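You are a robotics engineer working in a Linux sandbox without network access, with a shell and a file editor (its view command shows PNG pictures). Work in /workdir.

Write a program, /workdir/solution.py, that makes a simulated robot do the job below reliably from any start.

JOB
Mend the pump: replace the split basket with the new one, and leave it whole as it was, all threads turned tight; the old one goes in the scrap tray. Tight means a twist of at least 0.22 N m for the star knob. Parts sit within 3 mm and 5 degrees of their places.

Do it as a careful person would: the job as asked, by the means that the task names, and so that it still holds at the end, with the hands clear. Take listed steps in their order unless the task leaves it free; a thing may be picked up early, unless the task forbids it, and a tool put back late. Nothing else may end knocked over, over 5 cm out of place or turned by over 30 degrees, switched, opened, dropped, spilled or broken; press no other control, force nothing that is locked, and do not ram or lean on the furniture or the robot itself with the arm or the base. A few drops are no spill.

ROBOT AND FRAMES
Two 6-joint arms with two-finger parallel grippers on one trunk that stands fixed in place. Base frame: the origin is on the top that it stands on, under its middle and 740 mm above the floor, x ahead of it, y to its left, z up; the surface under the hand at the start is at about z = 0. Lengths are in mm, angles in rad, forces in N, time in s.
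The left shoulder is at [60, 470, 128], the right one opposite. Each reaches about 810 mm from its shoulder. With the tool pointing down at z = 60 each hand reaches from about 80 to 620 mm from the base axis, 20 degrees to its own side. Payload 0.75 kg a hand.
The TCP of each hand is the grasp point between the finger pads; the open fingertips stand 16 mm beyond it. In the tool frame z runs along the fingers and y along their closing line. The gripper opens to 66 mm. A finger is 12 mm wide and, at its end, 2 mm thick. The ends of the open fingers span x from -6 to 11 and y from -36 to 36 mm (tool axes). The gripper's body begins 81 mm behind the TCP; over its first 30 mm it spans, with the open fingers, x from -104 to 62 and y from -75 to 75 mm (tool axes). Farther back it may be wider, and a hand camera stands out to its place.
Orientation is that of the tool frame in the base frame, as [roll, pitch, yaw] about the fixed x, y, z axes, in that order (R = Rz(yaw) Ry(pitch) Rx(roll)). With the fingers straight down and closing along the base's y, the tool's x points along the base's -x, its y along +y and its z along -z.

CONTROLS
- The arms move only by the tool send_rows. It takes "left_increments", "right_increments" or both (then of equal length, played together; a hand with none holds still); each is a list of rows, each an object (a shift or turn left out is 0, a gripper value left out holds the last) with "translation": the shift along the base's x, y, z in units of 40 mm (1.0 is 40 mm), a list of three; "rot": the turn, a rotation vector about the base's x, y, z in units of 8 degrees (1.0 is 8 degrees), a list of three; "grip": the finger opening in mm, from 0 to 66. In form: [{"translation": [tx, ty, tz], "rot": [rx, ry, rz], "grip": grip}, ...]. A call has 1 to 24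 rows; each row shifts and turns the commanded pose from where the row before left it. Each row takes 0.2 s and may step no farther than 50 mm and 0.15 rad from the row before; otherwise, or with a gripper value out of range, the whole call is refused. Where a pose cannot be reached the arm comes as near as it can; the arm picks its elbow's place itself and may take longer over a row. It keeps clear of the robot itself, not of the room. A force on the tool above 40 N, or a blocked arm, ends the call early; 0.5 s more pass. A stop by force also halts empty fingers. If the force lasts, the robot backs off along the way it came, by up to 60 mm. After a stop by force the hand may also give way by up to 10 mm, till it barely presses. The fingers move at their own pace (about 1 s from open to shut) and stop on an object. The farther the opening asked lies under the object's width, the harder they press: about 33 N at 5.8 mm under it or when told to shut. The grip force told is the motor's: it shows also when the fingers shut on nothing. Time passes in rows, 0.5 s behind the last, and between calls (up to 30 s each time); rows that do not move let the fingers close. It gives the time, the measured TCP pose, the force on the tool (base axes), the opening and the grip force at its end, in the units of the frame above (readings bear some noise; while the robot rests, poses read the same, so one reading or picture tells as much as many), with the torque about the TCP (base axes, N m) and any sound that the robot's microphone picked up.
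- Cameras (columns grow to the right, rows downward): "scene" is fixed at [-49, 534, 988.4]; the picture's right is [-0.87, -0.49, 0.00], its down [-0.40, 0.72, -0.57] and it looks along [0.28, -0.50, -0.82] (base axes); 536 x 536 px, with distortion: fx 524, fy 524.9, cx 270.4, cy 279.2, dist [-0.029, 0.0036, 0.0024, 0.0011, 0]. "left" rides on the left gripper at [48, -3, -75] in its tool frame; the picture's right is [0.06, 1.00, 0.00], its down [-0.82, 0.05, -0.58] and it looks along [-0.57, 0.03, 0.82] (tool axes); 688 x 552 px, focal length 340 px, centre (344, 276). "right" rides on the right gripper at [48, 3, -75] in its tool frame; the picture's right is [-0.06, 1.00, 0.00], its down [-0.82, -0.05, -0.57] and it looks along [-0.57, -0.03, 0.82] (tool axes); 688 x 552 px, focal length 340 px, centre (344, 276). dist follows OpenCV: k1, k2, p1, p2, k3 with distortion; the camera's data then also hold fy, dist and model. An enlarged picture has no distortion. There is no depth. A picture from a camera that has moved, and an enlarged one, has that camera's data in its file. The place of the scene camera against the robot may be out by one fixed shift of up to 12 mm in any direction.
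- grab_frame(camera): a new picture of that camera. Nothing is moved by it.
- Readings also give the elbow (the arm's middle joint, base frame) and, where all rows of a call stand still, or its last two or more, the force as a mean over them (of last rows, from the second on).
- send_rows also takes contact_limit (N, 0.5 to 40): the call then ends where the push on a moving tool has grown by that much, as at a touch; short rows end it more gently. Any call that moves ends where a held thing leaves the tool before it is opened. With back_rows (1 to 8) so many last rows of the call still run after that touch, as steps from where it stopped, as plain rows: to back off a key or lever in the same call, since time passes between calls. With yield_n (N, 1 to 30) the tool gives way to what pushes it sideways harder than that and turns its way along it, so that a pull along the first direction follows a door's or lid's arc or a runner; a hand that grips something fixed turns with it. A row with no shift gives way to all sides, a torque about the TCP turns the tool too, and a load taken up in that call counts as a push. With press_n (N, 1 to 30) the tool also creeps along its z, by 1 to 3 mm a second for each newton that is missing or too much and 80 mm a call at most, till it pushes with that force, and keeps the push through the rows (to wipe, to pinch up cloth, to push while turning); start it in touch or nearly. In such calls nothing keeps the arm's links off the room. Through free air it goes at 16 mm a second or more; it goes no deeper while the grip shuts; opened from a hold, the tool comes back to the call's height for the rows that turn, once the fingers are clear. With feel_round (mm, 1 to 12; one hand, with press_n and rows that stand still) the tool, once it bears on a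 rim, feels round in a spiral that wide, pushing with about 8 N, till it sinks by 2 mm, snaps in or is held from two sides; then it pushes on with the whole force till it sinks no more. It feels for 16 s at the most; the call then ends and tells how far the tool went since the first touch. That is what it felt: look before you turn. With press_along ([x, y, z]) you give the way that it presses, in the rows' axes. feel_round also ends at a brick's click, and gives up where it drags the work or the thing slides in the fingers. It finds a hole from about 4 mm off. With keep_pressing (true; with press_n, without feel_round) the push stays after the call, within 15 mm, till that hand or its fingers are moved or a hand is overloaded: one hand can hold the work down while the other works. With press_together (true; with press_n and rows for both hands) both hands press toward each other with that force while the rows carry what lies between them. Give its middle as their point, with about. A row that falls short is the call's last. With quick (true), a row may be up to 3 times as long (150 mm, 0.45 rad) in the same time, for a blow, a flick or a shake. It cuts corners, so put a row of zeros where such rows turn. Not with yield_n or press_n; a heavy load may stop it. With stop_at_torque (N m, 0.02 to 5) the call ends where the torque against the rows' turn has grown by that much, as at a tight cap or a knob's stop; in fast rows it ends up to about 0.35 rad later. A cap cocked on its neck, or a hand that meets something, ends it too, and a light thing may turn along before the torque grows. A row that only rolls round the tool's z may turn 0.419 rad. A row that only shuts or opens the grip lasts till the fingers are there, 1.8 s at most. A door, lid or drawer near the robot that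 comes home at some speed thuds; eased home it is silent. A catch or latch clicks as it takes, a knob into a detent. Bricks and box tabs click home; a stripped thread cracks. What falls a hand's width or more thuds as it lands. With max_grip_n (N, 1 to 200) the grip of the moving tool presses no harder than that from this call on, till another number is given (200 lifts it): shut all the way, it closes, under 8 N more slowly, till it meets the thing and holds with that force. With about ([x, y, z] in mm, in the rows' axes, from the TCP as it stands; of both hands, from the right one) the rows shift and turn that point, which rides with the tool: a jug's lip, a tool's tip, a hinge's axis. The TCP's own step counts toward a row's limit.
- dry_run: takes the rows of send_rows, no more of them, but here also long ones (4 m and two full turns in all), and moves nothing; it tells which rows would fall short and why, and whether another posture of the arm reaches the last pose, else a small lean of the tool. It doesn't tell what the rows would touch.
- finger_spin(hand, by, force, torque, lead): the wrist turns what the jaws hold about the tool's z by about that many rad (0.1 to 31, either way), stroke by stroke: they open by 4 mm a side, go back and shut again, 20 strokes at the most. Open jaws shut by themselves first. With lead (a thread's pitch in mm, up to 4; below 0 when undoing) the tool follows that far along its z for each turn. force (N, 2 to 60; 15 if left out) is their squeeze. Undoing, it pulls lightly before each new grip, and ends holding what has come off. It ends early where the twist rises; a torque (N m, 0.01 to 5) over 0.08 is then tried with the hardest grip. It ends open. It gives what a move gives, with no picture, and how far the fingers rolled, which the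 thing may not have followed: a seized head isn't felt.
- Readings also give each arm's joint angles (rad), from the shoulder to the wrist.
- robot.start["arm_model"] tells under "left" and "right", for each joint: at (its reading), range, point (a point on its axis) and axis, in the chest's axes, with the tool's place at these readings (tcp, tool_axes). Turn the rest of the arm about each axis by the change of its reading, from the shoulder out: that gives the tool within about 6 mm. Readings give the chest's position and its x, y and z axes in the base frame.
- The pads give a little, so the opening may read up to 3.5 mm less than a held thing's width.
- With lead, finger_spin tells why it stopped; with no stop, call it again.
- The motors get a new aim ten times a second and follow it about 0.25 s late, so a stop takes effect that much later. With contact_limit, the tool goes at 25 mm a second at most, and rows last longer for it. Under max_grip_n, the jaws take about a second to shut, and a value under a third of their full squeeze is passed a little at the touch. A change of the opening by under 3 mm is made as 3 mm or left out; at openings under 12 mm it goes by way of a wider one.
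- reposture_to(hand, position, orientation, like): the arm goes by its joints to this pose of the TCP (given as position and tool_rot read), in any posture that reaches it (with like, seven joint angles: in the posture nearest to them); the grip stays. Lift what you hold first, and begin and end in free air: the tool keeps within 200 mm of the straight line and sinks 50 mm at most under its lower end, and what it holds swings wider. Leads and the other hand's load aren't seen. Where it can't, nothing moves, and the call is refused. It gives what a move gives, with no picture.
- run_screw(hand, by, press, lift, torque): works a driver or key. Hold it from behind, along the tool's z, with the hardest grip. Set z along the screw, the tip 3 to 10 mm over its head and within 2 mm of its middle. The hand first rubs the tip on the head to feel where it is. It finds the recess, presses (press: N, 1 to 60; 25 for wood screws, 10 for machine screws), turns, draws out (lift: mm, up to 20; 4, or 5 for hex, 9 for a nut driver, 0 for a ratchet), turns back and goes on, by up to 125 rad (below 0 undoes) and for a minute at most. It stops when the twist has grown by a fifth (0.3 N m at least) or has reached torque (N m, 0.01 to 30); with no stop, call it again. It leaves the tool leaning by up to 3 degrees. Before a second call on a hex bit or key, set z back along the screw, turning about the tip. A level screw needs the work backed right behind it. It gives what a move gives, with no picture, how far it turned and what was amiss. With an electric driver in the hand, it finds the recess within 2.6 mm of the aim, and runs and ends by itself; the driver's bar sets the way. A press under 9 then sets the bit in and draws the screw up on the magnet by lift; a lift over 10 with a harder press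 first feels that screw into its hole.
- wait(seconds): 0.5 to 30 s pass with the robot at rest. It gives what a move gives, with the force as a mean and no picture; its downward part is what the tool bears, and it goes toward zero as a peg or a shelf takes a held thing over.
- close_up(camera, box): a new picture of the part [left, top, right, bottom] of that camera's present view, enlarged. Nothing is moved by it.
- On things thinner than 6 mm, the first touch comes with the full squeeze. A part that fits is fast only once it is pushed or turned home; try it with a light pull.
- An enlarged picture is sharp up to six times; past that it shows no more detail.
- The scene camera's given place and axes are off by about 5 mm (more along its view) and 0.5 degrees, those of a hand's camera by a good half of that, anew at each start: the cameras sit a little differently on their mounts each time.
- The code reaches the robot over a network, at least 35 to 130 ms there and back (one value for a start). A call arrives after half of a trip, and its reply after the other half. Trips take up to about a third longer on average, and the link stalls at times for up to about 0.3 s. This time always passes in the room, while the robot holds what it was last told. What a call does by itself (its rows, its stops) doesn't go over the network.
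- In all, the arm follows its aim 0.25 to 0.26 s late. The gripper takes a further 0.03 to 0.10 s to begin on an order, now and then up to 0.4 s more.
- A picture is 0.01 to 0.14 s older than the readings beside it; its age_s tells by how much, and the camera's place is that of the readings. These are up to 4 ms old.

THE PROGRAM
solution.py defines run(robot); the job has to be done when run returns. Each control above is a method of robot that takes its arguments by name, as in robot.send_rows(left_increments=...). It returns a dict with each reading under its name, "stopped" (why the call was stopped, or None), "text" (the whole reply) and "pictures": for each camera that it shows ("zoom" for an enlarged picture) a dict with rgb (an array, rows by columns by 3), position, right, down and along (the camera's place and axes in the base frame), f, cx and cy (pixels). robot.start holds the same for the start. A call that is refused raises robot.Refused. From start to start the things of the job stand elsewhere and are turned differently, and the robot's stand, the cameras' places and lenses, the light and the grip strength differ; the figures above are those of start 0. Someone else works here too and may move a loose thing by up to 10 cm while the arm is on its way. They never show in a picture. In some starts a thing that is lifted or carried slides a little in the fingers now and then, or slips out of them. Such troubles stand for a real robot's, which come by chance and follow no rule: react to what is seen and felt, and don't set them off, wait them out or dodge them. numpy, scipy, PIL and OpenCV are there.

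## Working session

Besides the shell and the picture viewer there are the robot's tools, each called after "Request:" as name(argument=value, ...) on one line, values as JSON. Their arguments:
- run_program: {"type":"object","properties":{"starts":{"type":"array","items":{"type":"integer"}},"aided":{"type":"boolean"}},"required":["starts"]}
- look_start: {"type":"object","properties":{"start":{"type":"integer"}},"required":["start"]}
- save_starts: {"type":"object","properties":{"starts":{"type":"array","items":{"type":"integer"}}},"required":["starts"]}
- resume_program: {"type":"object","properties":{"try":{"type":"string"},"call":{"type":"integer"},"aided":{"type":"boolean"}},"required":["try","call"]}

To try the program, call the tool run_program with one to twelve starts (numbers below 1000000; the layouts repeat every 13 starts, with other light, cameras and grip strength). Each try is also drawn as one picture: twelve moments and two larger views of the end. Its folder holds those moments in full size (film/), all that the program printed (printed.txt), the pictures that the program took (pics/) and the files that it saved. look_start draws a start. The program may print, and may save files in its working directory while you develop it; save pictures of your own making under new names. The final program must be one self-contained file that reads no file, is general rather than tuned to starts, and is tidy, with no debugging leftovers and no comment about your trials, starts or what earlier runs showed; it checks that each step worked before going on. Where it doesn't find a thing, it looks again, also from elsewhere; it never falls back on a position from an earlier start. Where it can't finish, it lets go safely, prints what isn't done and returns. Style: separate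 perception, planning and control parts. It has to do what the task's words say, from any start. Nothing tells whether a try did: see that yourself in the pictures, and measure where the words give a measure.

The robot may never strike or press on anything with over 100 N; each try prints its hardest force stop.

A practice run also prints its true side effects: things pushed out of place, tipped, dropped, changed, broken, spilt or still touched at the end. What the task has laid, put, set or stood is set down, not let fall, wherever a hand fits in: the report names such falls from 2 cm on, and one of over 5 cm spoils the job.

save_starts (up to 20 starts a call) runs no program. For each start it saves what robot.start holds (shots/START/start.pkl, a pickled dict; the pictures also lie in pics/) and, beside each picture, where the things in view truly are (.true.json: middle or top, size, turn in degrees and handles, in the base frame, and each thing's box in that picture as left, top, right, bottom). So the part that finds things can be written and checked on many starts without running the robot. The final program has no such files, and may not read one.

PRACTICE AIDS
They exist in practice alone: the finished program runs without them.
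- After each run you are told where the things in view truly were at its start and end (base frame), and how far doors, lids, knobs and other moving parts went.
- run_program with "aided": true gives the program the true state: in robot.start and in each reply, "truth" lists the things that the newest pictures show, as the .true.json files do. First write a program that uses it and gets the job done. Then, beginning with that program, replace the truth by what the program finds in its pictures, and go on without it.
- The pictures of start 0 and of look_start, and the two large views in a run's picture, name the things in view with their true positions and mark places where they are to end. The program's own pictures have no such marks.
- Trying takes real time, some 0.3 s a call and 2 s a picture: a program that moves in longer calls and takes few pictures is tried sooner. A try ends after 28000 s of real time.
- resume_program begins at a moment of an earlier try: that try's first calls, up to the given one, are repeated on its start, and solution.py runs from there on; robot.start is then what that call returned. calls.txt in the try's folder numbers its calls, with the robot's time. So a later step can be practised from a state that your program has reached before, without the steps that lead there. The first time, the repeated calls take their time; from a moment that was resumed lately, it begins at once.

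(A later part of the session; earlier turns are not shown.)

```bash
cd /workdir; cat src/k_arm.py src/n_scout.py
```

```text
# =============================================================================
# Control: one arm
# =============================================================================


class Mishap(Exception):
    """Something went wrong that another try may put right."""


class Failure(Exception):
    """The job can't go on."""


class Friction:
    """Learns where each joint comes to rest against its aim.

    A Kalman filter for each joint: an offset, a sag under the arm's weight, and the
    slack by which the joint trails its aim in the direction in which it last moved.
    """

    SIZE = np.array([1.2, 3.0, 2.0, 1.3, 1.5, 1.3]) / 1000   # scatter of a joint's stopping place, rad

    def __init__(self):
        self.state = np.array([[0, 0, 3], [4, 12, 19], [2, 3, 6], [0, 0, 3], [0, 0, 4], [0, 0, 3.5]]) / 1000
        self.doubt = np.array([np.diag((size * np.array([1.5, 1.5, 1.5])) ** 2) for size in self.SIZE])

    @staticmethod
    def terms(burden, way):
        return np.c_[np.ones(6), burden / 500, -way]

    def lag(self, burden, way):
        return (self.state * self.terms(burden, way)).sum(1)

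    def learn(self, burden, way, miss, travel):
        """Take in by how much a move missed; after a long one the joints' swing has a part in that."""
        self.doubt[:, 0, 0] += self.SIZE ** 2 * (0.06 + 0.3 * min(travel, 1.0))
        self.doubt[:, 2, 2] += self.SIZE ** 2 * 0.02
        for joint in np.flatnonzero(way):
            terms = self.terms(burden, way)[joint]
            shared = self.doubt[joint] @ terms
            gain = shared / (terms @ shared + (self.SIZE[joint] * min(1 + 12 * travel, 6)) ** 2)
            self.state[joint] += gain * np.clip(miss[joint], -0.015, 0.015)
            self.doubt[joint] -= np.outer(gain, shared)


class Arm:
    """Moves one arm in true poses, making up for its joints' friction and its pose error."""

    def __init__(self, robot, side):
        self.robot, self.side = robot, side
        self.chain = Chain(robot.start, side)
        self.error = HandError(self.chain)
        self.friction = Friction()
        self.reply = robot.start
        self.mount = inverse(self.read) @ View(robot.start["pictures"][side]).frame   # of the camera
        self.samples = [robot.start["pictures"][side]]
        self.aim = None     # the commanded pose, while it is known
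        self.load = 0.0     # weight in the hand, N

    # --- readings ---

    def reading(self, name):
        return self.reply[f"{self.side}_{name}"]

    @property
    def read(self):
        return pose(self.reading("position"), Rotation.from_euler("xyz", self.reading("tool_rot")).as_matrix())

    @property
    def q(self):
        return self.chain.angles(self.read)

    @property
    def opening(self):
        return self.reading("gripper_width")

    @property
    def twist(self):
        """The torque that the hand exerts about its fingers' direction."""
        return -float(self.read[:3, 2] @ self.reading("torque"))

    @property
    def tool(self):
        """The true pose of the tool, as well as it is known."""
        read = self.read
        return nudge(self.error.at(self.q, self.load), read[:3, 3]) @ read

    def to_read(self, tool):
        """What the motors read when the tool truly is at this pose."""
        read = tool
        for _ in range(3):
            error = self.error.at(self.chain.angles(read), self.load)
            read = pose(tool[:3, 3] - error[:3], rotation(-error[3:]) @ tool[:3, :3])
        return read

    # --- commands ---

    def send(self, steps, grip=None, **options):
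        """Play pose steps as rows, after a row that sets the grip; tells whether a torque limit ended them."""
        rows = [{"translation": [float(v) for v in step[:3] / 40], "rot": [float(v) for v in step[3:] / (8 * DEG)]}
                for step in steps]
        if grip is not None:
            rows.insert(0, {"grip": float(grip)})
        for step in steps:
            self.aim = nudge(step, self.aim[:3, 3]) @ self.aim
        for first in range(0, len(rows), 24):
            try:
                self.reply = self.robot.send_rows(**{f"{self.side}_increments": rows[first:first + 24]}, **options)
            except self.robot.Refused as refusal:
                self.aim = None
                raise Mishap(str(refusal)) from refusal
            stopped, short = self.reply["stopped"], any("out of reach" in key for key in self.reply)
            if stopped or short:
                self.aim = None
                if stopped and "stop_at_torque" in options and "torque" in stopped:
                    return True
                if stopped and "arm on something" in stopped:
                    raise Failure(f"the {self.side} arm is blocked")
                raise Mishap(stopped or f"the {self.side} arm fell short")
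        return False

    def sync(self):
        """Give the arm an absolute aim where it is, if its commanded pose is not known."""
        if self.aim is None:
            self.aim = self.chain.tool(self.q - self.friction.lag(self.chain.burden(self.q), np.zeros(6)))
            angles = Rotation.from_matrix(self.aim[:3, :3]).as_euler("xyz")
            with suppress(self.robot.Refused):
                self.reply = self.robot.reposture_to(hand=self.side, position=self.aim[:3, 3].tolist(),
                                                     orientation=angles.tolist(), like=list(self.reading("joint angles")))

    def drive(self, postures, free=True, **options):
        """Go through joint angles, one set a row, each joint's aim leading it by its slack; like send.

        The lead is taken out at the end, or the joints would creep on. Their friction is
        learnt from where they end, unless the way may not be free and they got stuck.
        """
        self.sync()
        begin = due = self.q
        aims, way = [], np.zeros(6)
        for wanted in postures:
            moves = np.abs(wanted - due) > 0.0006
            way, due = np.where(moves, np.sign(wanted - due), way), np.where(moves, wanted, due)
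            aims.append(due - self.friction.lag(self.chain.burden(due), way))
        burden, before, steps = self.chain.burden(due), self.aim, []
        for aim in aims + aims[-1:] * 2 + [due - self.friction.lag(burden, np.zeros(6))]:
            after = self.chain.tool(self.chain.allowed(aim))
            step = difference(after, before)
            parts = math.ceil(max(length(step[:3]) / 48, length(step[3:]) / 0.145, 1e-9))
            steps += [step / parts] * parts
            before = after
        if self.send(steps, **options):
            return True
        miss = self.q - due
        if free and np.abs(miss).max() > 0.04:
            self.aim = None
        elif free or length(miss[1:3]) < 0.5 * length((due - begin)[1:3]):
            self.friction.learn(burden, way, miss, length((due - begin)[1:3]))
        return False

    @staticmethod
    def shares(change, pace):
        """How far along a move each row ends, with a soft start and stop."""
        count = max(1, math.ceil(1.3 * max(length(change[:3]) / pace, length(change[3:]) / min(0.14, pace / 150))))
        shares = np.arange(1, count + 1) / count
        return shares - 0.05 * np.sin(TURN * shares)

    def glide(self, goal, pace=12.0, free=True):
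        """Move the tool straight to a true pose, at most pace mm a row."""
        begin = self.read
        change = difference(self.to_read(goal), begin)
        self.drive([self.chain.angles(nudge(change * share, begin[:3, 3]) @ begin) for share in self.shares(change, pace)], free)

    def sweep(self, goals, pace=38.0):
        """Go by the joints through true poses."""
        postures = [self.q]
        for goal in goals:
            begin, end = postures[-1], self.chain.angles(self.to_read(goal))
            change = self.chain.jacobian((begin + end) / 2) @ (end - begin)
            postures += [begin + (end - begin) * share for share in self.shares(change, pace)]
        self.drive(postures[1:])

    def trim(self, goal, point=(0, 0, 0), free=True):
        """Make a small move to a true pose, with most care for a point of the tool.

        A big joint that has little to do stays put and the wrist makes up for it.
        """
        q = self.q
        wanted = self.chain.angles(self.to_read(goal)) - q
        held = np.abs(wanted) < [0.003, 0.004, 0.003, 0, 0, 0]
        jacobian = self.chain.jacobian(q)
        jacobian[:3] += np.cross(jacobian[3:].T, goal[:3, :3] @ point).T
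        jacobian *= np.array([1, 1, 0.3, 50, 50, 90])[:, None]
        change = np.zeros(6)
        change[~held] = np.linalg.lstsq(jacobian[:, ~held], jacobian @ wanted, rcond=0.02)[0]
        self.drive([q + change / 2, q + change], free)

    def is_at(self, goal, within, point=(0, 0, 0)):
        """Whether a point of the tool is within so many mm of its place sideways, and the rest near enough."""
        tool = self.tool
        miss, turn = transform(goal, point) - transform(tool, point), difference(goal, tool)[3:]
        return (length(miss[:2]) < within and abs(miss[2]) < within + 1.2
                and abs(turn[2]) < within / 90 and length(turn[:2]) < (0.6 + within / 2) * DEG)

    def settle(self, goal, within=1.0, point=(0, 0, 0), tries=6):
        """Creep up to a true pose."""
        for _ in range(tries):
            if self.is_at(goal, within, point):
                return
            if length(goal[:3, 3] - self.tool[:3, 3]) > 8:
                self.glide(goal)
            else:
                self.trim(goal, point)

    def relax(self):
        """Stop pressing."""
        self.drive([self.q], free=False)

    def roll(self, angle, pace=0.41, **options):
        """Turn the wrist alone about the tool's z; tells whether a torque limit ended that."""
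        self.sync()
        count = max(1, math.ceil(abs(angle) / pace))
        return self.send([np.r_[0, 0, 0, self.aim[:3, 2] * angle / count]] * count, **options)

    def orbit(self, pivot, angle, pace, press, **options):
        """Turn the tool, aiming press mm too low, clockwise about the vertical through pivot; like roll."""
        begin, change = shifted(self.tool, -UP * press), np.r_[0, 0, 0, -UP * angle]
        tools = [nudge(change * share, pivot) @ begin for share in self.shares(change, 150 * pace)]
        return self.drive([self.chain.angles(self.to_read(tool)) for tool in tools], False, **options)

    def grip(self, opening, force=200):
        self.send([], grip=opening, max_grip_n=force)
        return self.opening

    # --- camera ---

    def picture(self):
        return self.robot.grab_frame(camera=self.side)["pictures"][self.side]

    def view(self):
        """A new picture from the hand's camera, with the fingers masked out."""
        tool = self.tool
        view = View(self.picture(), tool @ self.mount)
        mask_fingers(view, tool, self.opening)
        return view

    def calibrate(self):
        """Find how the camera sits on the hand, with one more picture of the open fingers; tells whether that worked."""
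        self.samples.append(self.picture())
        mount = camera_mount(self.samples, self.mount)
        if mount is not None:
            self.mount = mount
        return mount is not None

    def match(self, view, shape, frame, drift, others=()):
        """Fit an upright shape in the hand's picture.

        drift (mm, degrees) is how far the thing may lie from frame on its level. Gives the
        fit and the covariances of the hand's error and of the drift, about the TCP.
        """
        pivot = self.tool[:3, 3]
        own = self.error.doubt(self.q, self.load) + spread(0.3, 0.3, 0.3, 0.1, 0.1, 0.1)
        lever = np.eye(6)
        lever[:3, 3:] = np.cross(np.eye(3), pivot - frame[:3, 3]).T
        loose = lever @ spread(drift[0], drift[0], 0, 0, 0, drift[1]) @ lever.T
        depth = max(80.0, view.project(transform(frame, shape.edges[:, :3].mean(0)))[1])
        radius = 1000 * math.sqrt(np.trace(own[3:, 3:])) + 1000 * math.sqrt(np.trace((own + loose)[:3, :3]) / 3) / depth
        return search_shape(view, shape, frame, 2 * own + loose, pivot, others, int(np.clip(radius, 9, 120))), own, loose

    def locate(self, view, shape, frame, drift, others=(), support=0.55):
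        """The frame of an upright shape in the hand's picture, or None where it isn't within the drift.

        What is seen is shared between the thing's place and the hand's error, and the
        view's own pose is corrected.
        """
        tool = self.tool
        fit, own, loose = self.match(view, shape, frame, drift, others)
        if not fit.is_good(support) or fit.merit < 1.9 or len(visible_edges(view, shape, frame, others)) < 20:
            return None
        noise = np.linalg.inv(fit.information / 3 + np.linalg.inv(100 * (own + loose))) + spread(0.15, 0.15, 0.15, 0.05, 0.05, 0.05)
        seen = difference(fit.frame @ inverse(frame) @ tool, tool)
        share = np.linalg.solve(own + loose + noise, seen)
        if seen @ share > 40:
            return None
        self.error.learn(self.q, self.load, difference(frame @ inverse(fit.frame) @ tool, self.read), noise + loose)
        view.frame = self.tool @ self.mount
        return levelled(nudge(loose @ share, tool[:3, 3]) @ frame, frame[2, 3])


# =============================================================================
# Control: finding things
# =============================================================================


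class Scout:
    """Finds things: any camera may guess where one is, a hand's camera makes sure."""

    MIDDLE = np.array([200.0, 0.0, 0.0])

    def __init__(self, robot, world, hands):
        self.robot, self.world, self.hands = robot, world, hands
        self.shift = np.zeros(3)    # of the scene camera from its given place
        self.hand = None            # the one at work
        self.reviewed = None        # the overview in which things were last checked

    def engage(self, side):
        """A hand, once the other one is out of its way."""
        for other in self.hands.values():
            if other.side != side:
                other.rest()
        self.hand = self.hands[side]
        return self.hand

    def nearest(self, point):
        return min(self.hands, key=lambda side: length(point - self.hands[side].arm.chain.shoulder))

    def overview(self):
        """A new picture from the scene camera, with the arms masked out."""
        view = View(self.robot.grab_frame(camera="scene")["pictures"]["scene"])
        view.frame = shifted(view.frame, self.shift)
        for hand in self.hands.values():
            _, joints, tool = hand.arm.chain.links(hand.arm.q)
            marks = np.vstack([np.linspace(joints[1], joints[2], 7), np.linspace(joints[2], joints[3], 7)])
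            for first in range(len(marks) - 1):
                view.block(marks[first:first + 2], 45)
            view.block(transform(tool, hand.points()))
        return view

    def views(self, near):
        """Pictures to search in, each with the middle and half the side of the area that it is good for."""
        if near is not None:
            with suppress(Mishap):
                yield self.engage(self.nearest(near)).look_at(near * (1, 1, 0), 400), near * (1, 1, 0), 250
        for hand in self.hands.values():
            hand.rest()
        if self.reviewed is not None:
            yield self.overview().changed_since(self.reviewed), self.MIDDLE, 520
        yield self.overview(), self.MIDDLE, 520
        for swing in (40, 0, 75):
            for side in self.hands:
                hand = self.engage(side)
                hand.rest(swing * DEG)
                view = hand.view()
                yield view, (view.eye + 350 * view.frame[:3, 2]) * (1, 1, 0), 300
            yield self.overview(), self.MIDDLE, 520

    def guesses(self, shape, period, near, taken=()):
        """Frames at which a shape seems to stand, away from the taken ones, as long as there are views."""
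        for view, centre, half in self.views(near):
            for fit in candidates(view, shape, period, centre, half, taken)[:2]:
                if fit.is_good(0.35, 16):
                    yield levelled(fit.frame, 0.0)

    def find_pump(self, side=None, but=None):
        """Make sure of the pump's place, with the given hand if the pump is still there; but is a part that may be off it."""
        world = self.world
        if side is not None:
            hand = self.engage(side)
            if hand.see_pump(hand.look_at(transform(world.pump, UP * 200), 260), (NUDGED, MOVED), but=but):
                return
        for guess in self.guesses(world.pump_shape(but), TURN, None if side is None else world.pump[:3, 3]):
            hand = self.engage(self.nearest(guess[:3, 3]))
            with suppress(Mishap):
                if hand.see_pump(hand.look_at(transform(guess, UP * 200), 290), (GUESSED,), guess, but):
                    return
        raise Failure("the pump is nowhere to be seen")

    def find(self, part, side=None):
        """Make sure of the place of a part that is not on the pump."""
        def shows(side, guess, drift):
            hand, top = self.engage(side), transform(part.frame if guess is None else guess, 2 * part.kind.middle)
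            with suppress(Mishap):
                return hand.see_loose(hand.look_at(top, 280), part, drift, guess)

        if part.frame is not None:
            part.trail = part.frame[:3, 3]
            if shows(side or self.nearest(part.trail), None, MOVED):
                return
            if part.kind.leans:
                return self.search(part)
        for guess in self.guesses(part.kind.shape, part.kind.period, part.trail, self.world.twins(part)):
            if shows(self.nearest(guess[:3, 3]), guess, GUESSED):
                return
        raise Failure(f"the {part.name} is nowhere to be seen")

    def sightings(self, view, part, centre, half):
        """Fits of a part that may lie in any way up to half mm from centre, best first; its twin is masked out."""
        world = self.world
        for twin in world.twins(part):
            view.block(transform(twin, part.kind.shape.skin()), 3)
        return fallen_candidates(view, part.kind, world.landing_areas(part, centre, half), [(world.things(part), np.eye(4))])

    def inspect(self, part, point):
        """Look closely at how a part stands or lies near a point; tells whether it is there."""
        world, hand = self.world, self.engage(self.nearest(point))
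        view = hand.look_at(point, 230)
        if length((point - world.pump[:3, 3])[:2]) < 150:
            hand.see_pump(view, but=part)
        fit = by_merit(fit_freely(view, part.kind, guess.frame, hand.in_the_way(part), 9)
                       for guess in self.sightings(view, part, point, 100)[:4])[0]
        if not fit.is_good(part.kind.support + 0.07, 0.3 * len(part.kind.whole.edges)):
            return False
        world.note_landing(part, fit.frame)
        if lean_of(fit.frame) < 12 * DEG and fit.frame[2, 3] < 12 and not part.cramped:
            hand.see_loose(view, part, GUESSED, levelled(fit.frame, 0.0))
        return True

    def search(self, part):
        """Find a part, from its trail outward, in whatever way it has come to rest."""
        tried = []
        for view, centre, half in self.views(part.trail):
            for guess in self.sightings(view, part, centre, half)[:6]:
                point = transform(guess.frame, part.kind.middle)
                if guess.is_good(0.45, 40) and self.world.table.clearance(point) > -30 and all(length(point - other) > 60 for other in tried):
                    tried.append(point)
                    with suppress(Mishap):
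                        if self.inspect(part, point):
                            return
        raise Failure(f"the {part.name} is nowhere to be seen")

    def sees_on_pump(self, part):
        """Look at how a part sits on the pump; tells whether it is there."""
        view = self.hand.look_at(transform(self.world.frame_of(part), UP * part.kind.handle), 200)
        self.hand.see_pump(view, (NUDGED, MOVED), but=part)
        return self.hand.see_mount(view, part, spread(3, 3, 4, 3, 3, 4))

    def track(self, part):
        """Find out where a part is after a mishap."""
        world = self.world
        if world.frame_of(part) is not None:
            part.trail = world.frame_of(part)[:3, 3]
        if part.frame is None and length((part.trail - (world.pump @ part.seat)[:3, 3])[:2]) < 80:
            part.mount = part.seat
            self.find_pump(self.hand.side, part)
        self.search(part)

    def review(self):
        """Follow, from the scene camera, things that have been moved; tells whether there were any."""
        world, view = self.world, self.overview()
        self.reviewed = view
        before = [world.pump] + [part.frame for part in world.parts]
        world.pump = followed(view, world.pump_shape(), TURN, world.pump, (), [(world.loose(), np.eye(4))])
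        for part in world.parts:
            if part.frame is not None and not part.fallen:
                part.frame = followed(view, part.kind.shape, part.kind.period, part.frame, world.twins(part),
                                      [(world.things(part), np.eye(4))])
        return any(then is not now for then, now in zip(before, [world.pump] + [part.frame for part in world.parts]))

    @staticmethod
    def calibrate(hand):
        for swing in (20, 0, 50):
            hand.rest(swing * DEG)
            if hand.arm.calibrate():
                return
        raise Failure(f"the {hand.side} camera does not show its fingers")

    def survey(self):
        """Find the pump, the new basket and the tray."""
        world = self.world
        for side in self.hands:
            self.calibrate(self.engage(side))
        self.find_pump()
        self.find_pump(max(self.hands, key=lambda side: side != self.nearest(world.pump[:3, 3])))
        for hand in self.hands.values():
            hand.rest()
        view = self.overview()
        fit = search_shape(view, world.pump_shape(), world.pump, spread(20, 20, 0.1, 0.01, 0.01, 0.01), radius=24)
        if fit.is_good(0.4):
            self.shift = (world.pump - fit.frame)[:3, 3]
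        self.find(world.new)
        self.find(world.tray)

    def map_table(self, swings):
        """Add what the cameras show of the bare table, with each arm swung in by these angles (degrees)."""
        world = self.world
        for side in self.hands:
            hand = self.engage(side)
            for swing in swings:
                hand.rest(swing * DEG)
                for view, weight in ((self.overview(), 0.3), (hand.view(), 1.0)):
                    world.table.observe(view, weight, world.things(), world.things() + ROBOT)
```

```bash
cd /workdir; cat src/z_main.py src/f_world.py src/g_kin.py src/c_parts.py
```

```text
# =============================================================================
# Control: the job
# =============================================================================


class Job:
    def __init__(self, robot):
        self.world = world = World()
        arms = [Arm(robot, side) for side in ("left", "right")]
        self.planner = Planner(world, {arm.side: arm.chain for arm in arms})
        self.hands = {arm.side: Hand(arm, world, self.planner) for arm in arms}
        self.scout = Scout(robot, world, self.hands)
        self.steps = ([(part, ANYWHERE) for part in world.knobs + [world.bar, world.lid]] + [(world.old, TRAY_PLACE)]
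                      + [(part, SEAT) for part in [world.new, world.lid, world.bar] + world.knobs])

    def run(self):
        self.prepare()
        self.work()
        self.scout.review()
        if not self.is_in_tray(self.world.old):
            self.steps.append((self.world.old, TRAY_PLACE))
            self.work()

    def work(self):
        while self.steps:
            self.bring(*self.steps[0])
            self.steps.pop(0)

    def prepare(self):
        self.scout.survey()
        for swings in ((45, 0), (90, 20)):
            self.scout.map_table(swings)
            if self.planner.keep_berths():
                return
        raise Failure("there is no room on the table for the parts")

    def bring(self, part, goal):
        """Carry a part, and put right what goes wrong, till it is seen at its goal."""
        trouble = None
        for _ in range(10):
            try:
                if trouble is not None:
                    self.empty_hand(part)
                    self.scout.track(part)
                    trouble = None
                else:
                    self.carry(part, goal)
                if self.has_arrived(part, goal):
                    return
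            except Mishap as mishap:
                trouble = mishap
        raise Failure(str(trouble or f"the {part.name} does not come to rest at its place"))

    def plan(self, part, goal):
        """The way to carry a part; where there is none, the table is looked over for more room, and then any hold will do."""
        way = self.planner.carry(part, goal)
        if way is None:
            self.scout.map_table((70, 35, 0))
            way = self.planner.carry(part, goal)
        if way is None and not part.fallen:
            part.cramped = True
            way = self.planner.carry(part, goal)
        if way is None:
            raise Failure(f"no hand can bring the {part.name} to the {goal}")
        return way

    def carry(self, part, goal):
        """Take a part to its goal, or a stage toward it."""
        scout = self.scout
        scout.review()
        side = self.plan(part, goal).side
        if goal == TRAY_PLACE:
            scout.find(self.world.tray)
        if goal == SEAT or part.mount is not None:
            scout.find_pump(side)
        if part.mount is None:
            scout.find(part, side)
        way = self.plan(part, goal)
        hand, fallen = scout.engage(way.side), part.fallen
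        if goal == SEAT and part.kind is STAR_KNOB and part.mount is not None and not part.tight:
            hand.screw_home(part, False)
        else:
            hand.take(part, way.hold)
        if hand.part is not None:
            self.put(hand, way.goal, way.relay)
            if fallen:
                scout.track(part)
            elif way.goal != SEAT:
                hand.see_closely(part)

    def put(self, hand, goal, place=None):
        """Bring the held part to a place at its goal, planning anew where things have been moved meanwhile."""
        for _ in range(3):
            places = [place] if place is not None else [frame for _, frame in self.planner.places(hand.side, hand.part, hand.hold, goal)]
            place = hand.hover(places, goal == SEAT)
            if not self.scout.review():
                break
            place = None
        else:
            raise Mishap("things don't stay where they are")
        if goal == SEAT:
            hand.fit_on(place)
        else:
            hand.set_down(place)

    def empty_hand(self, part):
        hand = self.scout.hand
        hand.come_clear(part)
        if hand.part is not None:
            self.put(hand, ANYWHERE)

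    def has_arrived(self, part, goal):
        if goal == SEAT:
            return part.mount is not None and (part.tight or part.kind is not STAR_KNOB) and self.is_seated(part)
        if part.frame is None or goal == ANYWHERE:
            return part.frame is not None and not part.fallen
        if length((part.frame - self.world.tray.frame)[:2, 3]) < 110:
            self.scout.find(self.world.tray, self.scout.hand.side)
        return self.is_in_tray(part)

    def is_in_tray(self, part):
        middle = within(self.world.tray.frame, transform(part.frame, part.kind.middle))
        return np.abs(middle[:2]).max() < 40 and middle[2] < 72

    def is_seated(self, part):
        """Look at how a part sits on the pump."""
        if not self.scout.sees_on_pump(part):
            raise Mishap(f"the {part.name} is not on the pump")
        miss = difference(part.mount, part.seat)
        turn = wrap(yaw_of(part.mount) - yaw_of(part.seat), part.kind.period) if part.kind.flat else 0.0
        if length(miss[:2]) > 4.5 or abs(miss[2]) > 2.8 or max(lean_of(part.mount), abs(turn)) > 4 * DEG:
            return False
        part.mount, part.berth = levelled(part.mount, part.seat[2, 3]), None
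        return True

    def leave(self):
        """Set down what is still held and take the hands away."""
        for _ in range(3 if self.steps and self.scout.hand is not None else 0):
            with suppress(Mishap, Failure):
                self.empty_hand(self.steps[0][0])
                break
        for hand in self.hands.values():
            with suppress(Mishap, Failure):
                hand.rest()


def run(robot):
    job = Job(robot)
    try:
        job.run()
    except (Failure, Mishap) as trouble:
        print(f"Stopped: {trouble}.")
        print("Not done: " + "; ".join(f"{part.name} to the {goal}" for part, goal in job.steps) + ".")
    job.leave()


# =============================================================================
# Perception: what is where
# =============================================================================

ROBOT = (cylinder(55, 0, 80) + joined(cylinder(32, z, z + 80, (-0.3 * (z - 20), 0)) for z in range(80, 720, 80))
         + joined(cylinder(102, 0, 20, (x, y)) + cylinder(68, 0, 170, (x, y)) + box((-140, y - 45, 0), (0, y + 45, 75))
                  for x, y in SHOULDERS))
NO_GO = ROBOT + box((-900, 690, -100), (900, 990, 990)) + box((-900, -990, -100), (900, -690, 990))   # with what lies past its sides


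class World:
    """The pump, the loose parts and the table, in the base frame."""

    def __init__(self):
        self.pump = None
        self.table = Table()
        self.knobs = [Part("star knob", STAR_KNOB, upright(0, y, KNOB_Z)) for y in (STUD_Y, -STUD_Y)]
        self.bar = Part("clamp bar", CLAMP_BAR, upright(0, 0, BAR_Z, TURN / 4))
        self.lid = Part("strainer lid", STRAINER_LID, upright(0, 0, LID_Z))
        self.old = Part("split basket", STRAINER_BASKET, upright(0, 0, BASKET_Z))
        self.new = Part("new basket", STRAINER_BASKET, self.old.seat)
        self.tray = Part("scrap tray", SCRAP_TRAY)
        self.parts = self.knobs + [self.bar, self.lid, self.old, self.new, self.tray]
        for part in self.knobs + [self.bar, self.lid, self.old]:
            part.mount = part.seat

    def frame_of(self, part):
        return part.frame if part.mount is None else self.pump @ part.mount

    def twins(self, part):
        """The frames of the other parts that look like a part."""
        frames = [self.frame_of(other) for other in self.parts if other.kind is part.kind and other is not part]
        return [frame for frame in frames if frame is not None]

    def landing_areas(self, part, centre, half):
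        """Where a part may have fallen, up to half mm from centre: onto the table, the pot or its own seat."""
        pot = self.pump[:3, 3]
        levels = (RIM_Z + 6, part.seat[2, 3]) if length((centre - pot)[:2]) < half + 110 else ()
        return [(centre * (1, 1, 0), half)] + [(pot + UP * z, 110) for z in levels]

    def note_landing(self, part, frame):
        """Take in that a part is at frame, on its seat or not; a knob on its stud can only be level."""
        mount = inverse(self.pump) @ frame
        part.frame, part.mount = frame, None
        part.cramped = self.things(part).gap(transform(frame, part.kind.shape.skin())).min() < 12
        if length((mount - part.seat)[:2, 3]) < 12 and mount[2, 3] > part.seat[2, 3] - 12 and lean_of(mount) < 18 * DEG:
            level = upright(*part.seat[:2, 3], mount[2, 3], yaw_of(mount))
            part.frame, part.mount = None, level if part.kind is STAR_KNOB else mount

    def pump_shape(self, but=None):
        """The pump with the parts that show on it, in its own frame."""
        shut = self.lid.mount is not None
        shown = [part for part in self.parts if part.mount is not None and part is not but
                 and not (shut and part.kind is STRAINER_BASKET)]
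        return joined([PUMP] + [OPEN_POT] * (not shut) + [part.kind.shape.placed(part.mount) for part in shown])

    def loose(self, but=()):
        """The things that stand on the table."""
        return joined(part.kind.shape.placed(part.frame) for part in self.parts if part.frame is not None and part not in but)

    def things(self, *but):
        """Everything that stands about, but for the given parts."""
        pump = [] if self.pump is None else [self.pump_shape(but[0] if but else None).placed(self.pump)]
        return joined(pump + [self.loose(but)])

    def taken(self, part):
        """What leaves no room for a part on the table: the other things and the places kept for them; the baskets take turns."""
        others = [other for other in self.parts if other is not part and {other.kind, part.kind} != {STRAINER_BASKET}]
        return joined([self.things(part), ROBOT] + [other.kind.shape.placed(other.berth) for other in others if other.berth is not None])

# =============================================================================
# Planning: what an arm can reach
# =============================================================================

DOWN = np.diag([-1.0, 1.0, -1.0])
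OPEN = 66.0


def pointing(heading, tilt):
    """Tool axes with the fingers leaning from straight down toward heading, closing across it."""
    return turn_z(heading) @ turn_y(-tilt) @ DOWN


class Chain:
    """One arm's links.  Angles: waist, shoulder, elbow bend, forearm roll, wrist bend, wrist roll."""

    def __init__(self, start, side):
        model = start["arm_model"][side]
        points = np.array(model["point"]) + start["chest position"]
        tcp = np.array(model["tcp"]) + start["chest position"]
        self.shoulder = points[1]
        self.upper, self.fore, self.hand = (length(points[3] - points[1]), length(points[5] - points[3]),
                                            length(tcp - points[5]))
        used = [0, 1, 3, 4, 5, 6]
        zero = self.angles(pose(tcp, Rotation.from_matrix(np.array(model["tool_axes"]).T).as_matrix()))
        zero = (zero - np.array(model["at"])[used]) * [0, 1, 1, 0, 1, 0]
        self.low, self.high = np.array(model["range"])[used].T + zero

    def wrist_offset(self, tool):
        return tool[:3, 3] - self.hand * tool[:3, 2] - self.shoulder

    def angles(self, tool):
        offset = self.wrist_offset(tool)
        span = min(length(offset), self.upper + self.fore - 1.2)
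        bend = math.acos(max(-1.0, (span ** 2 - self.upper ** 2 - self.fore ** 2) / (2 * self.upper * self.fore)))
        shoulder = (math.atan2(math.hypot(offset[0], offset[1]), offset[2])
                    - math.atan2(self.fore * math.sin(bend), self.upper + self.fore * math.cos(bend)))
        rest = (turn_z(bearing(offset)) @ turn_y(shoulder + bend)).T @ tool[:3, :3]
        return np.array([bearing(offset), shoulder, bend, math.atan2(rest[1, 2], rest[0, 2]),
                         math.acos(np.clip(rest[2, 2], -1, 1)), math.atan2(rest[2, 1], -rest[2, 0])])

    def links(self, q):
        """Joint axes, points on them, and the tool's pose."""
        waist = turn_z(q[0])
        fore = waist @ turn_y(q[1] + q[2])
        rolled = fore @ turn_z(q[3])
        axes = rolled @ turn_y(q[4]) @ turn_z(q[5])
        elbow = self.shoulder + self.upper * (waist @ turn_y(q[1]))[:, 2]
        wrist = elbow + self.fore * fore[:, 2]
        return (np.array([UP, waist[:, 1], waist[:, 1], fore[:, 2], rolled[:, 1], axes[:, 2]]),
                np.array([self.shoulder, self.shoulder, elbow, wrist, wrist, wrist]),
                pose(wrist + self.hand * axes[:, 2], axes))

    def tool(self, q):
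        return self.links(q)[2]

    def jacobian(self, q):
        axes, points, tool = self.links(q)
        return np.vstack([np.cross(axes, tool[:3, 3] - points).T, axes.T])

    def allowed(self, q):
        """The nearest angles that are safely inside the joints' ranges."""
        return np.clip(q, np.maximum(self.low + 0.015, [-4, -4, 0.12, -4, -4, -4]), self.high - 0.015)

    def burden(self, q):
        """A measure of the torque that the arm's own weight puts on each joint."""
        axes, points, tool = self.links(q)
        masses = (points[1:4] + [points[2], points[3], tool[:3, 3]]) / 2
        levers = [(masses[first:] - point).sum(0) for first, point in zip((3, 0, 1, 2, 2, 3), points)]
        return (np.cross(levers, -UP) * axes).sum(1)

    def elbow_room(self, q):
        """How much farther the elbow may swing out beside or behind the shoulder, where a wall may stand."""
        x, y = self.upper * math.sin(q[1]) * turn_z(q[0])[:2, 0]
        return min(110 - y * np.sign(self.shoulder[1]), 160 + x)

    def ease(self, tool):
        """How well a pose is within reach: 1 is comfortable, below 0 is out of reach."""
        q = self.angles(tool)
        span = length(self.wrist_offset(tool))
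        return min(1.0, (self.upper + self.fore - 4 - span) / 30, (span - 220) / 60, (q[4] - 0.35) / 0.3,
                   (min((q - self.low).min(), (self.high - q).min()) - 0.08) / 0.15, (self.elbow_room(q) - 10) / 40)



# =============================================================================
# Perception: the parts.  Each frame lies in the middle of the part's underside;
# the pump's lies on the table under the strainer pot, x toward the motor.
# =============================================================================

STUD_Y, STUD_TOP, RIM_Z = 84.0, 233.6, 165.0
BASKET_Z, LID_Z, BAR_Z, KNOB_Z = 53.0, 158.0, 209.0, 223.0
TRAY_FLOOR, TRAY_RIM, TAB_LENGTH = 4.0, 35.0, 40.0
PITCH, THREAD = 1.25, 7.5   # of the studs; a knob comes free that far over its seat


def star(z, cue):
    def outline(a):
        return (18.43 + 1.52 * np.cos(6 * a))[:, None] * np.c_[np.cos(a), np.sin(a), np.zeros(len(a))]
    angle = (np.arange(60) + 0.5) * math.pi / 30
    tangent = outline(angle + 1e-3) - outline(angle - 1e-3)
    tangent /= np.linalg.norm(tangent, axis=1)[:, None]
    return curve(outline(angle) + UP * z, tangent, np.cross(tangent, UP), cue)


def stud(y):
    return (cylinder(6.5, 170, 208.7, (0, y), ANY) + ring(6.5, 208.7, ANY, 12, (0, y))
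            + cylinder(4, 208.7, STUD_TOP - 1, (0, y), ANY) + ring(3.1, STUD_TOP, ANY, 10, (0, y)))


KNOB = star(26.9, ANY) + star(15.1, RED) + cylinder(18, 14, 27.5) + cylinder(10.7, 0, 13, cue=RED)
BAR = (rectangle(100, 13, 14, ANY, 5) + box((-100, -13, 0), (100, 13, 14))
       + joined(ring(4.8, 14, ANY, 12, (s * STUD_Y, 0), hole=True) for s in (-1, 1)))
LID = (ring(65.9, 13.4, ANY, 72) + ring(47.9, 13.4, ANY, 48) + cylinder(66, 6, 13.4) + cylinder(52, 0, 6)
       + cylinder(42, 13, 29) + cylinder(17.6, 32, 51, cue=ANY) + ring(17.6, 51, ANY, 24))
BASKET = (ring(51, 100, ANY, 60) + ring(39.7, 100, BRIGHT, 48, hole=True) + rectangle(19.7, 4.6, 126, ANY, 3, 2)
          + joined(line((s * 22, t * 4.1, 99.5), (s * 38, t * 4.1, 99.5), (0, t, 0), BRIGHT, 2.5)
                   for s in (-1, 1) for t in (-1, 1))
          + box((-20, -4.6, 97), (20, 4.6, 126)) + cylinder(51, 96, 99.5) + cylinder(41, 0, 96))
TRAY = (rectangle(80, 80, TRAY_RIM, YELLOW, 7, 10) + rectangle(74.5, 74.5, 1, YELLOW, 7, 10)
        + box((-74.5, -74.5, 0), (74.5, 74.5, TRAY_FLOOR))
        + joined((box((70, -74.5, 0), (74.5, 74.5, 25)) + box((72, -79, 25), (79, 79, TRAY_RIM))).placed(upright(0, 0, 0, side * TURN / 4))
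                 for side in range(4)))
PUMP = (ring(27, 174.4, BRIGHT, 36, (97.9, 0)) + ring(16.7, 174.4, BRIGHT, 24, (97.9, 0), hole=True)
        + stud(STUD_Y) + stud(-STUD_Y) + cylinder(27, 140, 174, (97.9, 0))
        + cylinder(67, 0, RIM_Z, bore=54) + box((-12, 66, 145), (12, 96, RIM_Z)) + box((-12, -96, 145), (12, -66, RIM_Z))
        + box((-90, -28, 60), (-60, 28, 135)) + box((60, -72, 0), (130, 72, 150)) + box((130, -62, 0), (236, 62, 160)))
OPEN_POT = ring(67, RIM_Z, ANY, 72)

# With the sides that show once a part has fallen over
WHOLE_KNOB = (KNOB + star(26.9, RED) + ring(10.7, 0, RED, 30) + ring(4.2, 0, BRIGHT, 24, hole=True)
              + cylinder(18.5, 15, 27, cue=RED))
WHOLE_BASKET = (Shape(BASKET.edges, boxes=BASKET.boxes) + cylinder(51, 96, 99.5) + ring(51, 96, ANY, 60) + ring(34.5, 0, ANY, 48)
                + joined(cylinder(35.2 + z / 10, z, z + 12, cue=ANY) for z in range(0, 96, 12))
                + joined(line((s * 20, t * 4.6, 102), (s * 20, t * 4.6, 124), (s, t, 0), ANY, 2) for s in (-1, 1) for t in (-1, 1)))


@dataclass(frozen=True, eq=False)
class Kind:
    """What a loose part looks like and how it is held."""
    shape: Shape
    period: float          # the turn after which it looks the same; 0 for a round one
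    handle: float = 0.0    # the height on it at which the pads take it
    depth: float = 0.0     # the tool's z there
    width: float = 0.0     # the opening that the fingers read on it
    flat: bool = False     # whether it can only be taken across its y
    weight: float = 0.5    # N
    entry: float = 0.0     # how far over its place on the pump its close fit begins
    play: float = 0.0      # how far it may be off sideways there
    support: float = 0.55  # the least share of its edges that a true fit finds
    whole: Shape = None    # what it looks like when it does not stand upright
    leans: tuple = ()      # the angles, in degrees, at which it may come to rest after a fall

    @property
    def middle(self):
        return UP * self.shape.edges[:, 2].max() / 2

    def resting(self, lean):
        """Its frame when it leans by so much on a level top, with its middle over the origin."""
        axes = turn_y(lean * DEG)
        return pose(-(axes @ self.middle) * (1, 1, 0) - UP * (self.whole.skin(8) @ axes[2]).min(), axes)


STAR_KNOB = Kind(KNOB, TURN / 6, handle=21, depth=5, width=38.5, weight=0.2, entry=3.1, play=1.0,
                 whole=WHOLE_KNOB, leans=(0, 57, 90, 180))
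CLAMP_BAR = Kind(BAR, math.pi, handle=8.5, depth=11, width=25.6, flat=True, weight=2.0, entry=24.6, play=1.0,
                 support=0.75, whole=BAR, leans=(0, 12))
STRAINER_LID = Kind(LID, 0.0, handle=43.5, depth=8, width=35, weight=1.5, entry=7.0, play=1.5,
                    support=0.65, whole=LID, leans=(0, 20, 40))
STRAINER_BASKET = Kind(BASKET, math.pi, handle=115, depth=5, width=8.5, flat=True, entry=16.0, play=2.0,
                       whole=WHOLE_BASKET, leans=(0, 62, 82))
SCRAP_TRAY = Kind(TRAY, TURN / 4)


@dataclass(eq=False)
class Part:
    name: str
    kind: Kind
    seat: np.ndarray = None     # where it belongs, in the pump's frame
    mount: np.ndarray = None    # where it is in the pump's frame, while it is on the pump
    frame: np.ndarray = None    # where it stands or lies, while it is neither on the pump nor held
    berth: np.ndarray = None    # the place on the table that is kept for it
    trail: np.ndarray = None    # the point at which it was last known to be
    tight: bool = False         # whether it has been tightened, for a knob
    cramped: bool = False       # whether it stands too near other things

    @property
    def fallen(self):
        """Whether it lies somewhere, rather than stands free on the table or in the tray."""
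        return self.frame is not None and (self.cramped or lean_of(self.frame) > DEG or self.frame[2, 3] > TRAY_FLOOR)

    @property
    def rolls(self):
        """Whether it is a fallen basket, which turns in the fingers till they have its tab flat or by its ends."""
        return self.fallen and self.kind is STRAINER_BASKET and lean_of(self.frame) > 30 * DEG

    @property
    def flat(self):
        return self.kind.flat and not self.rolls

    @property
    def width(self):
        """The most that the fingers may read on it."""
        return TAB_LENGTH if self.rolls else self.kind.width
```

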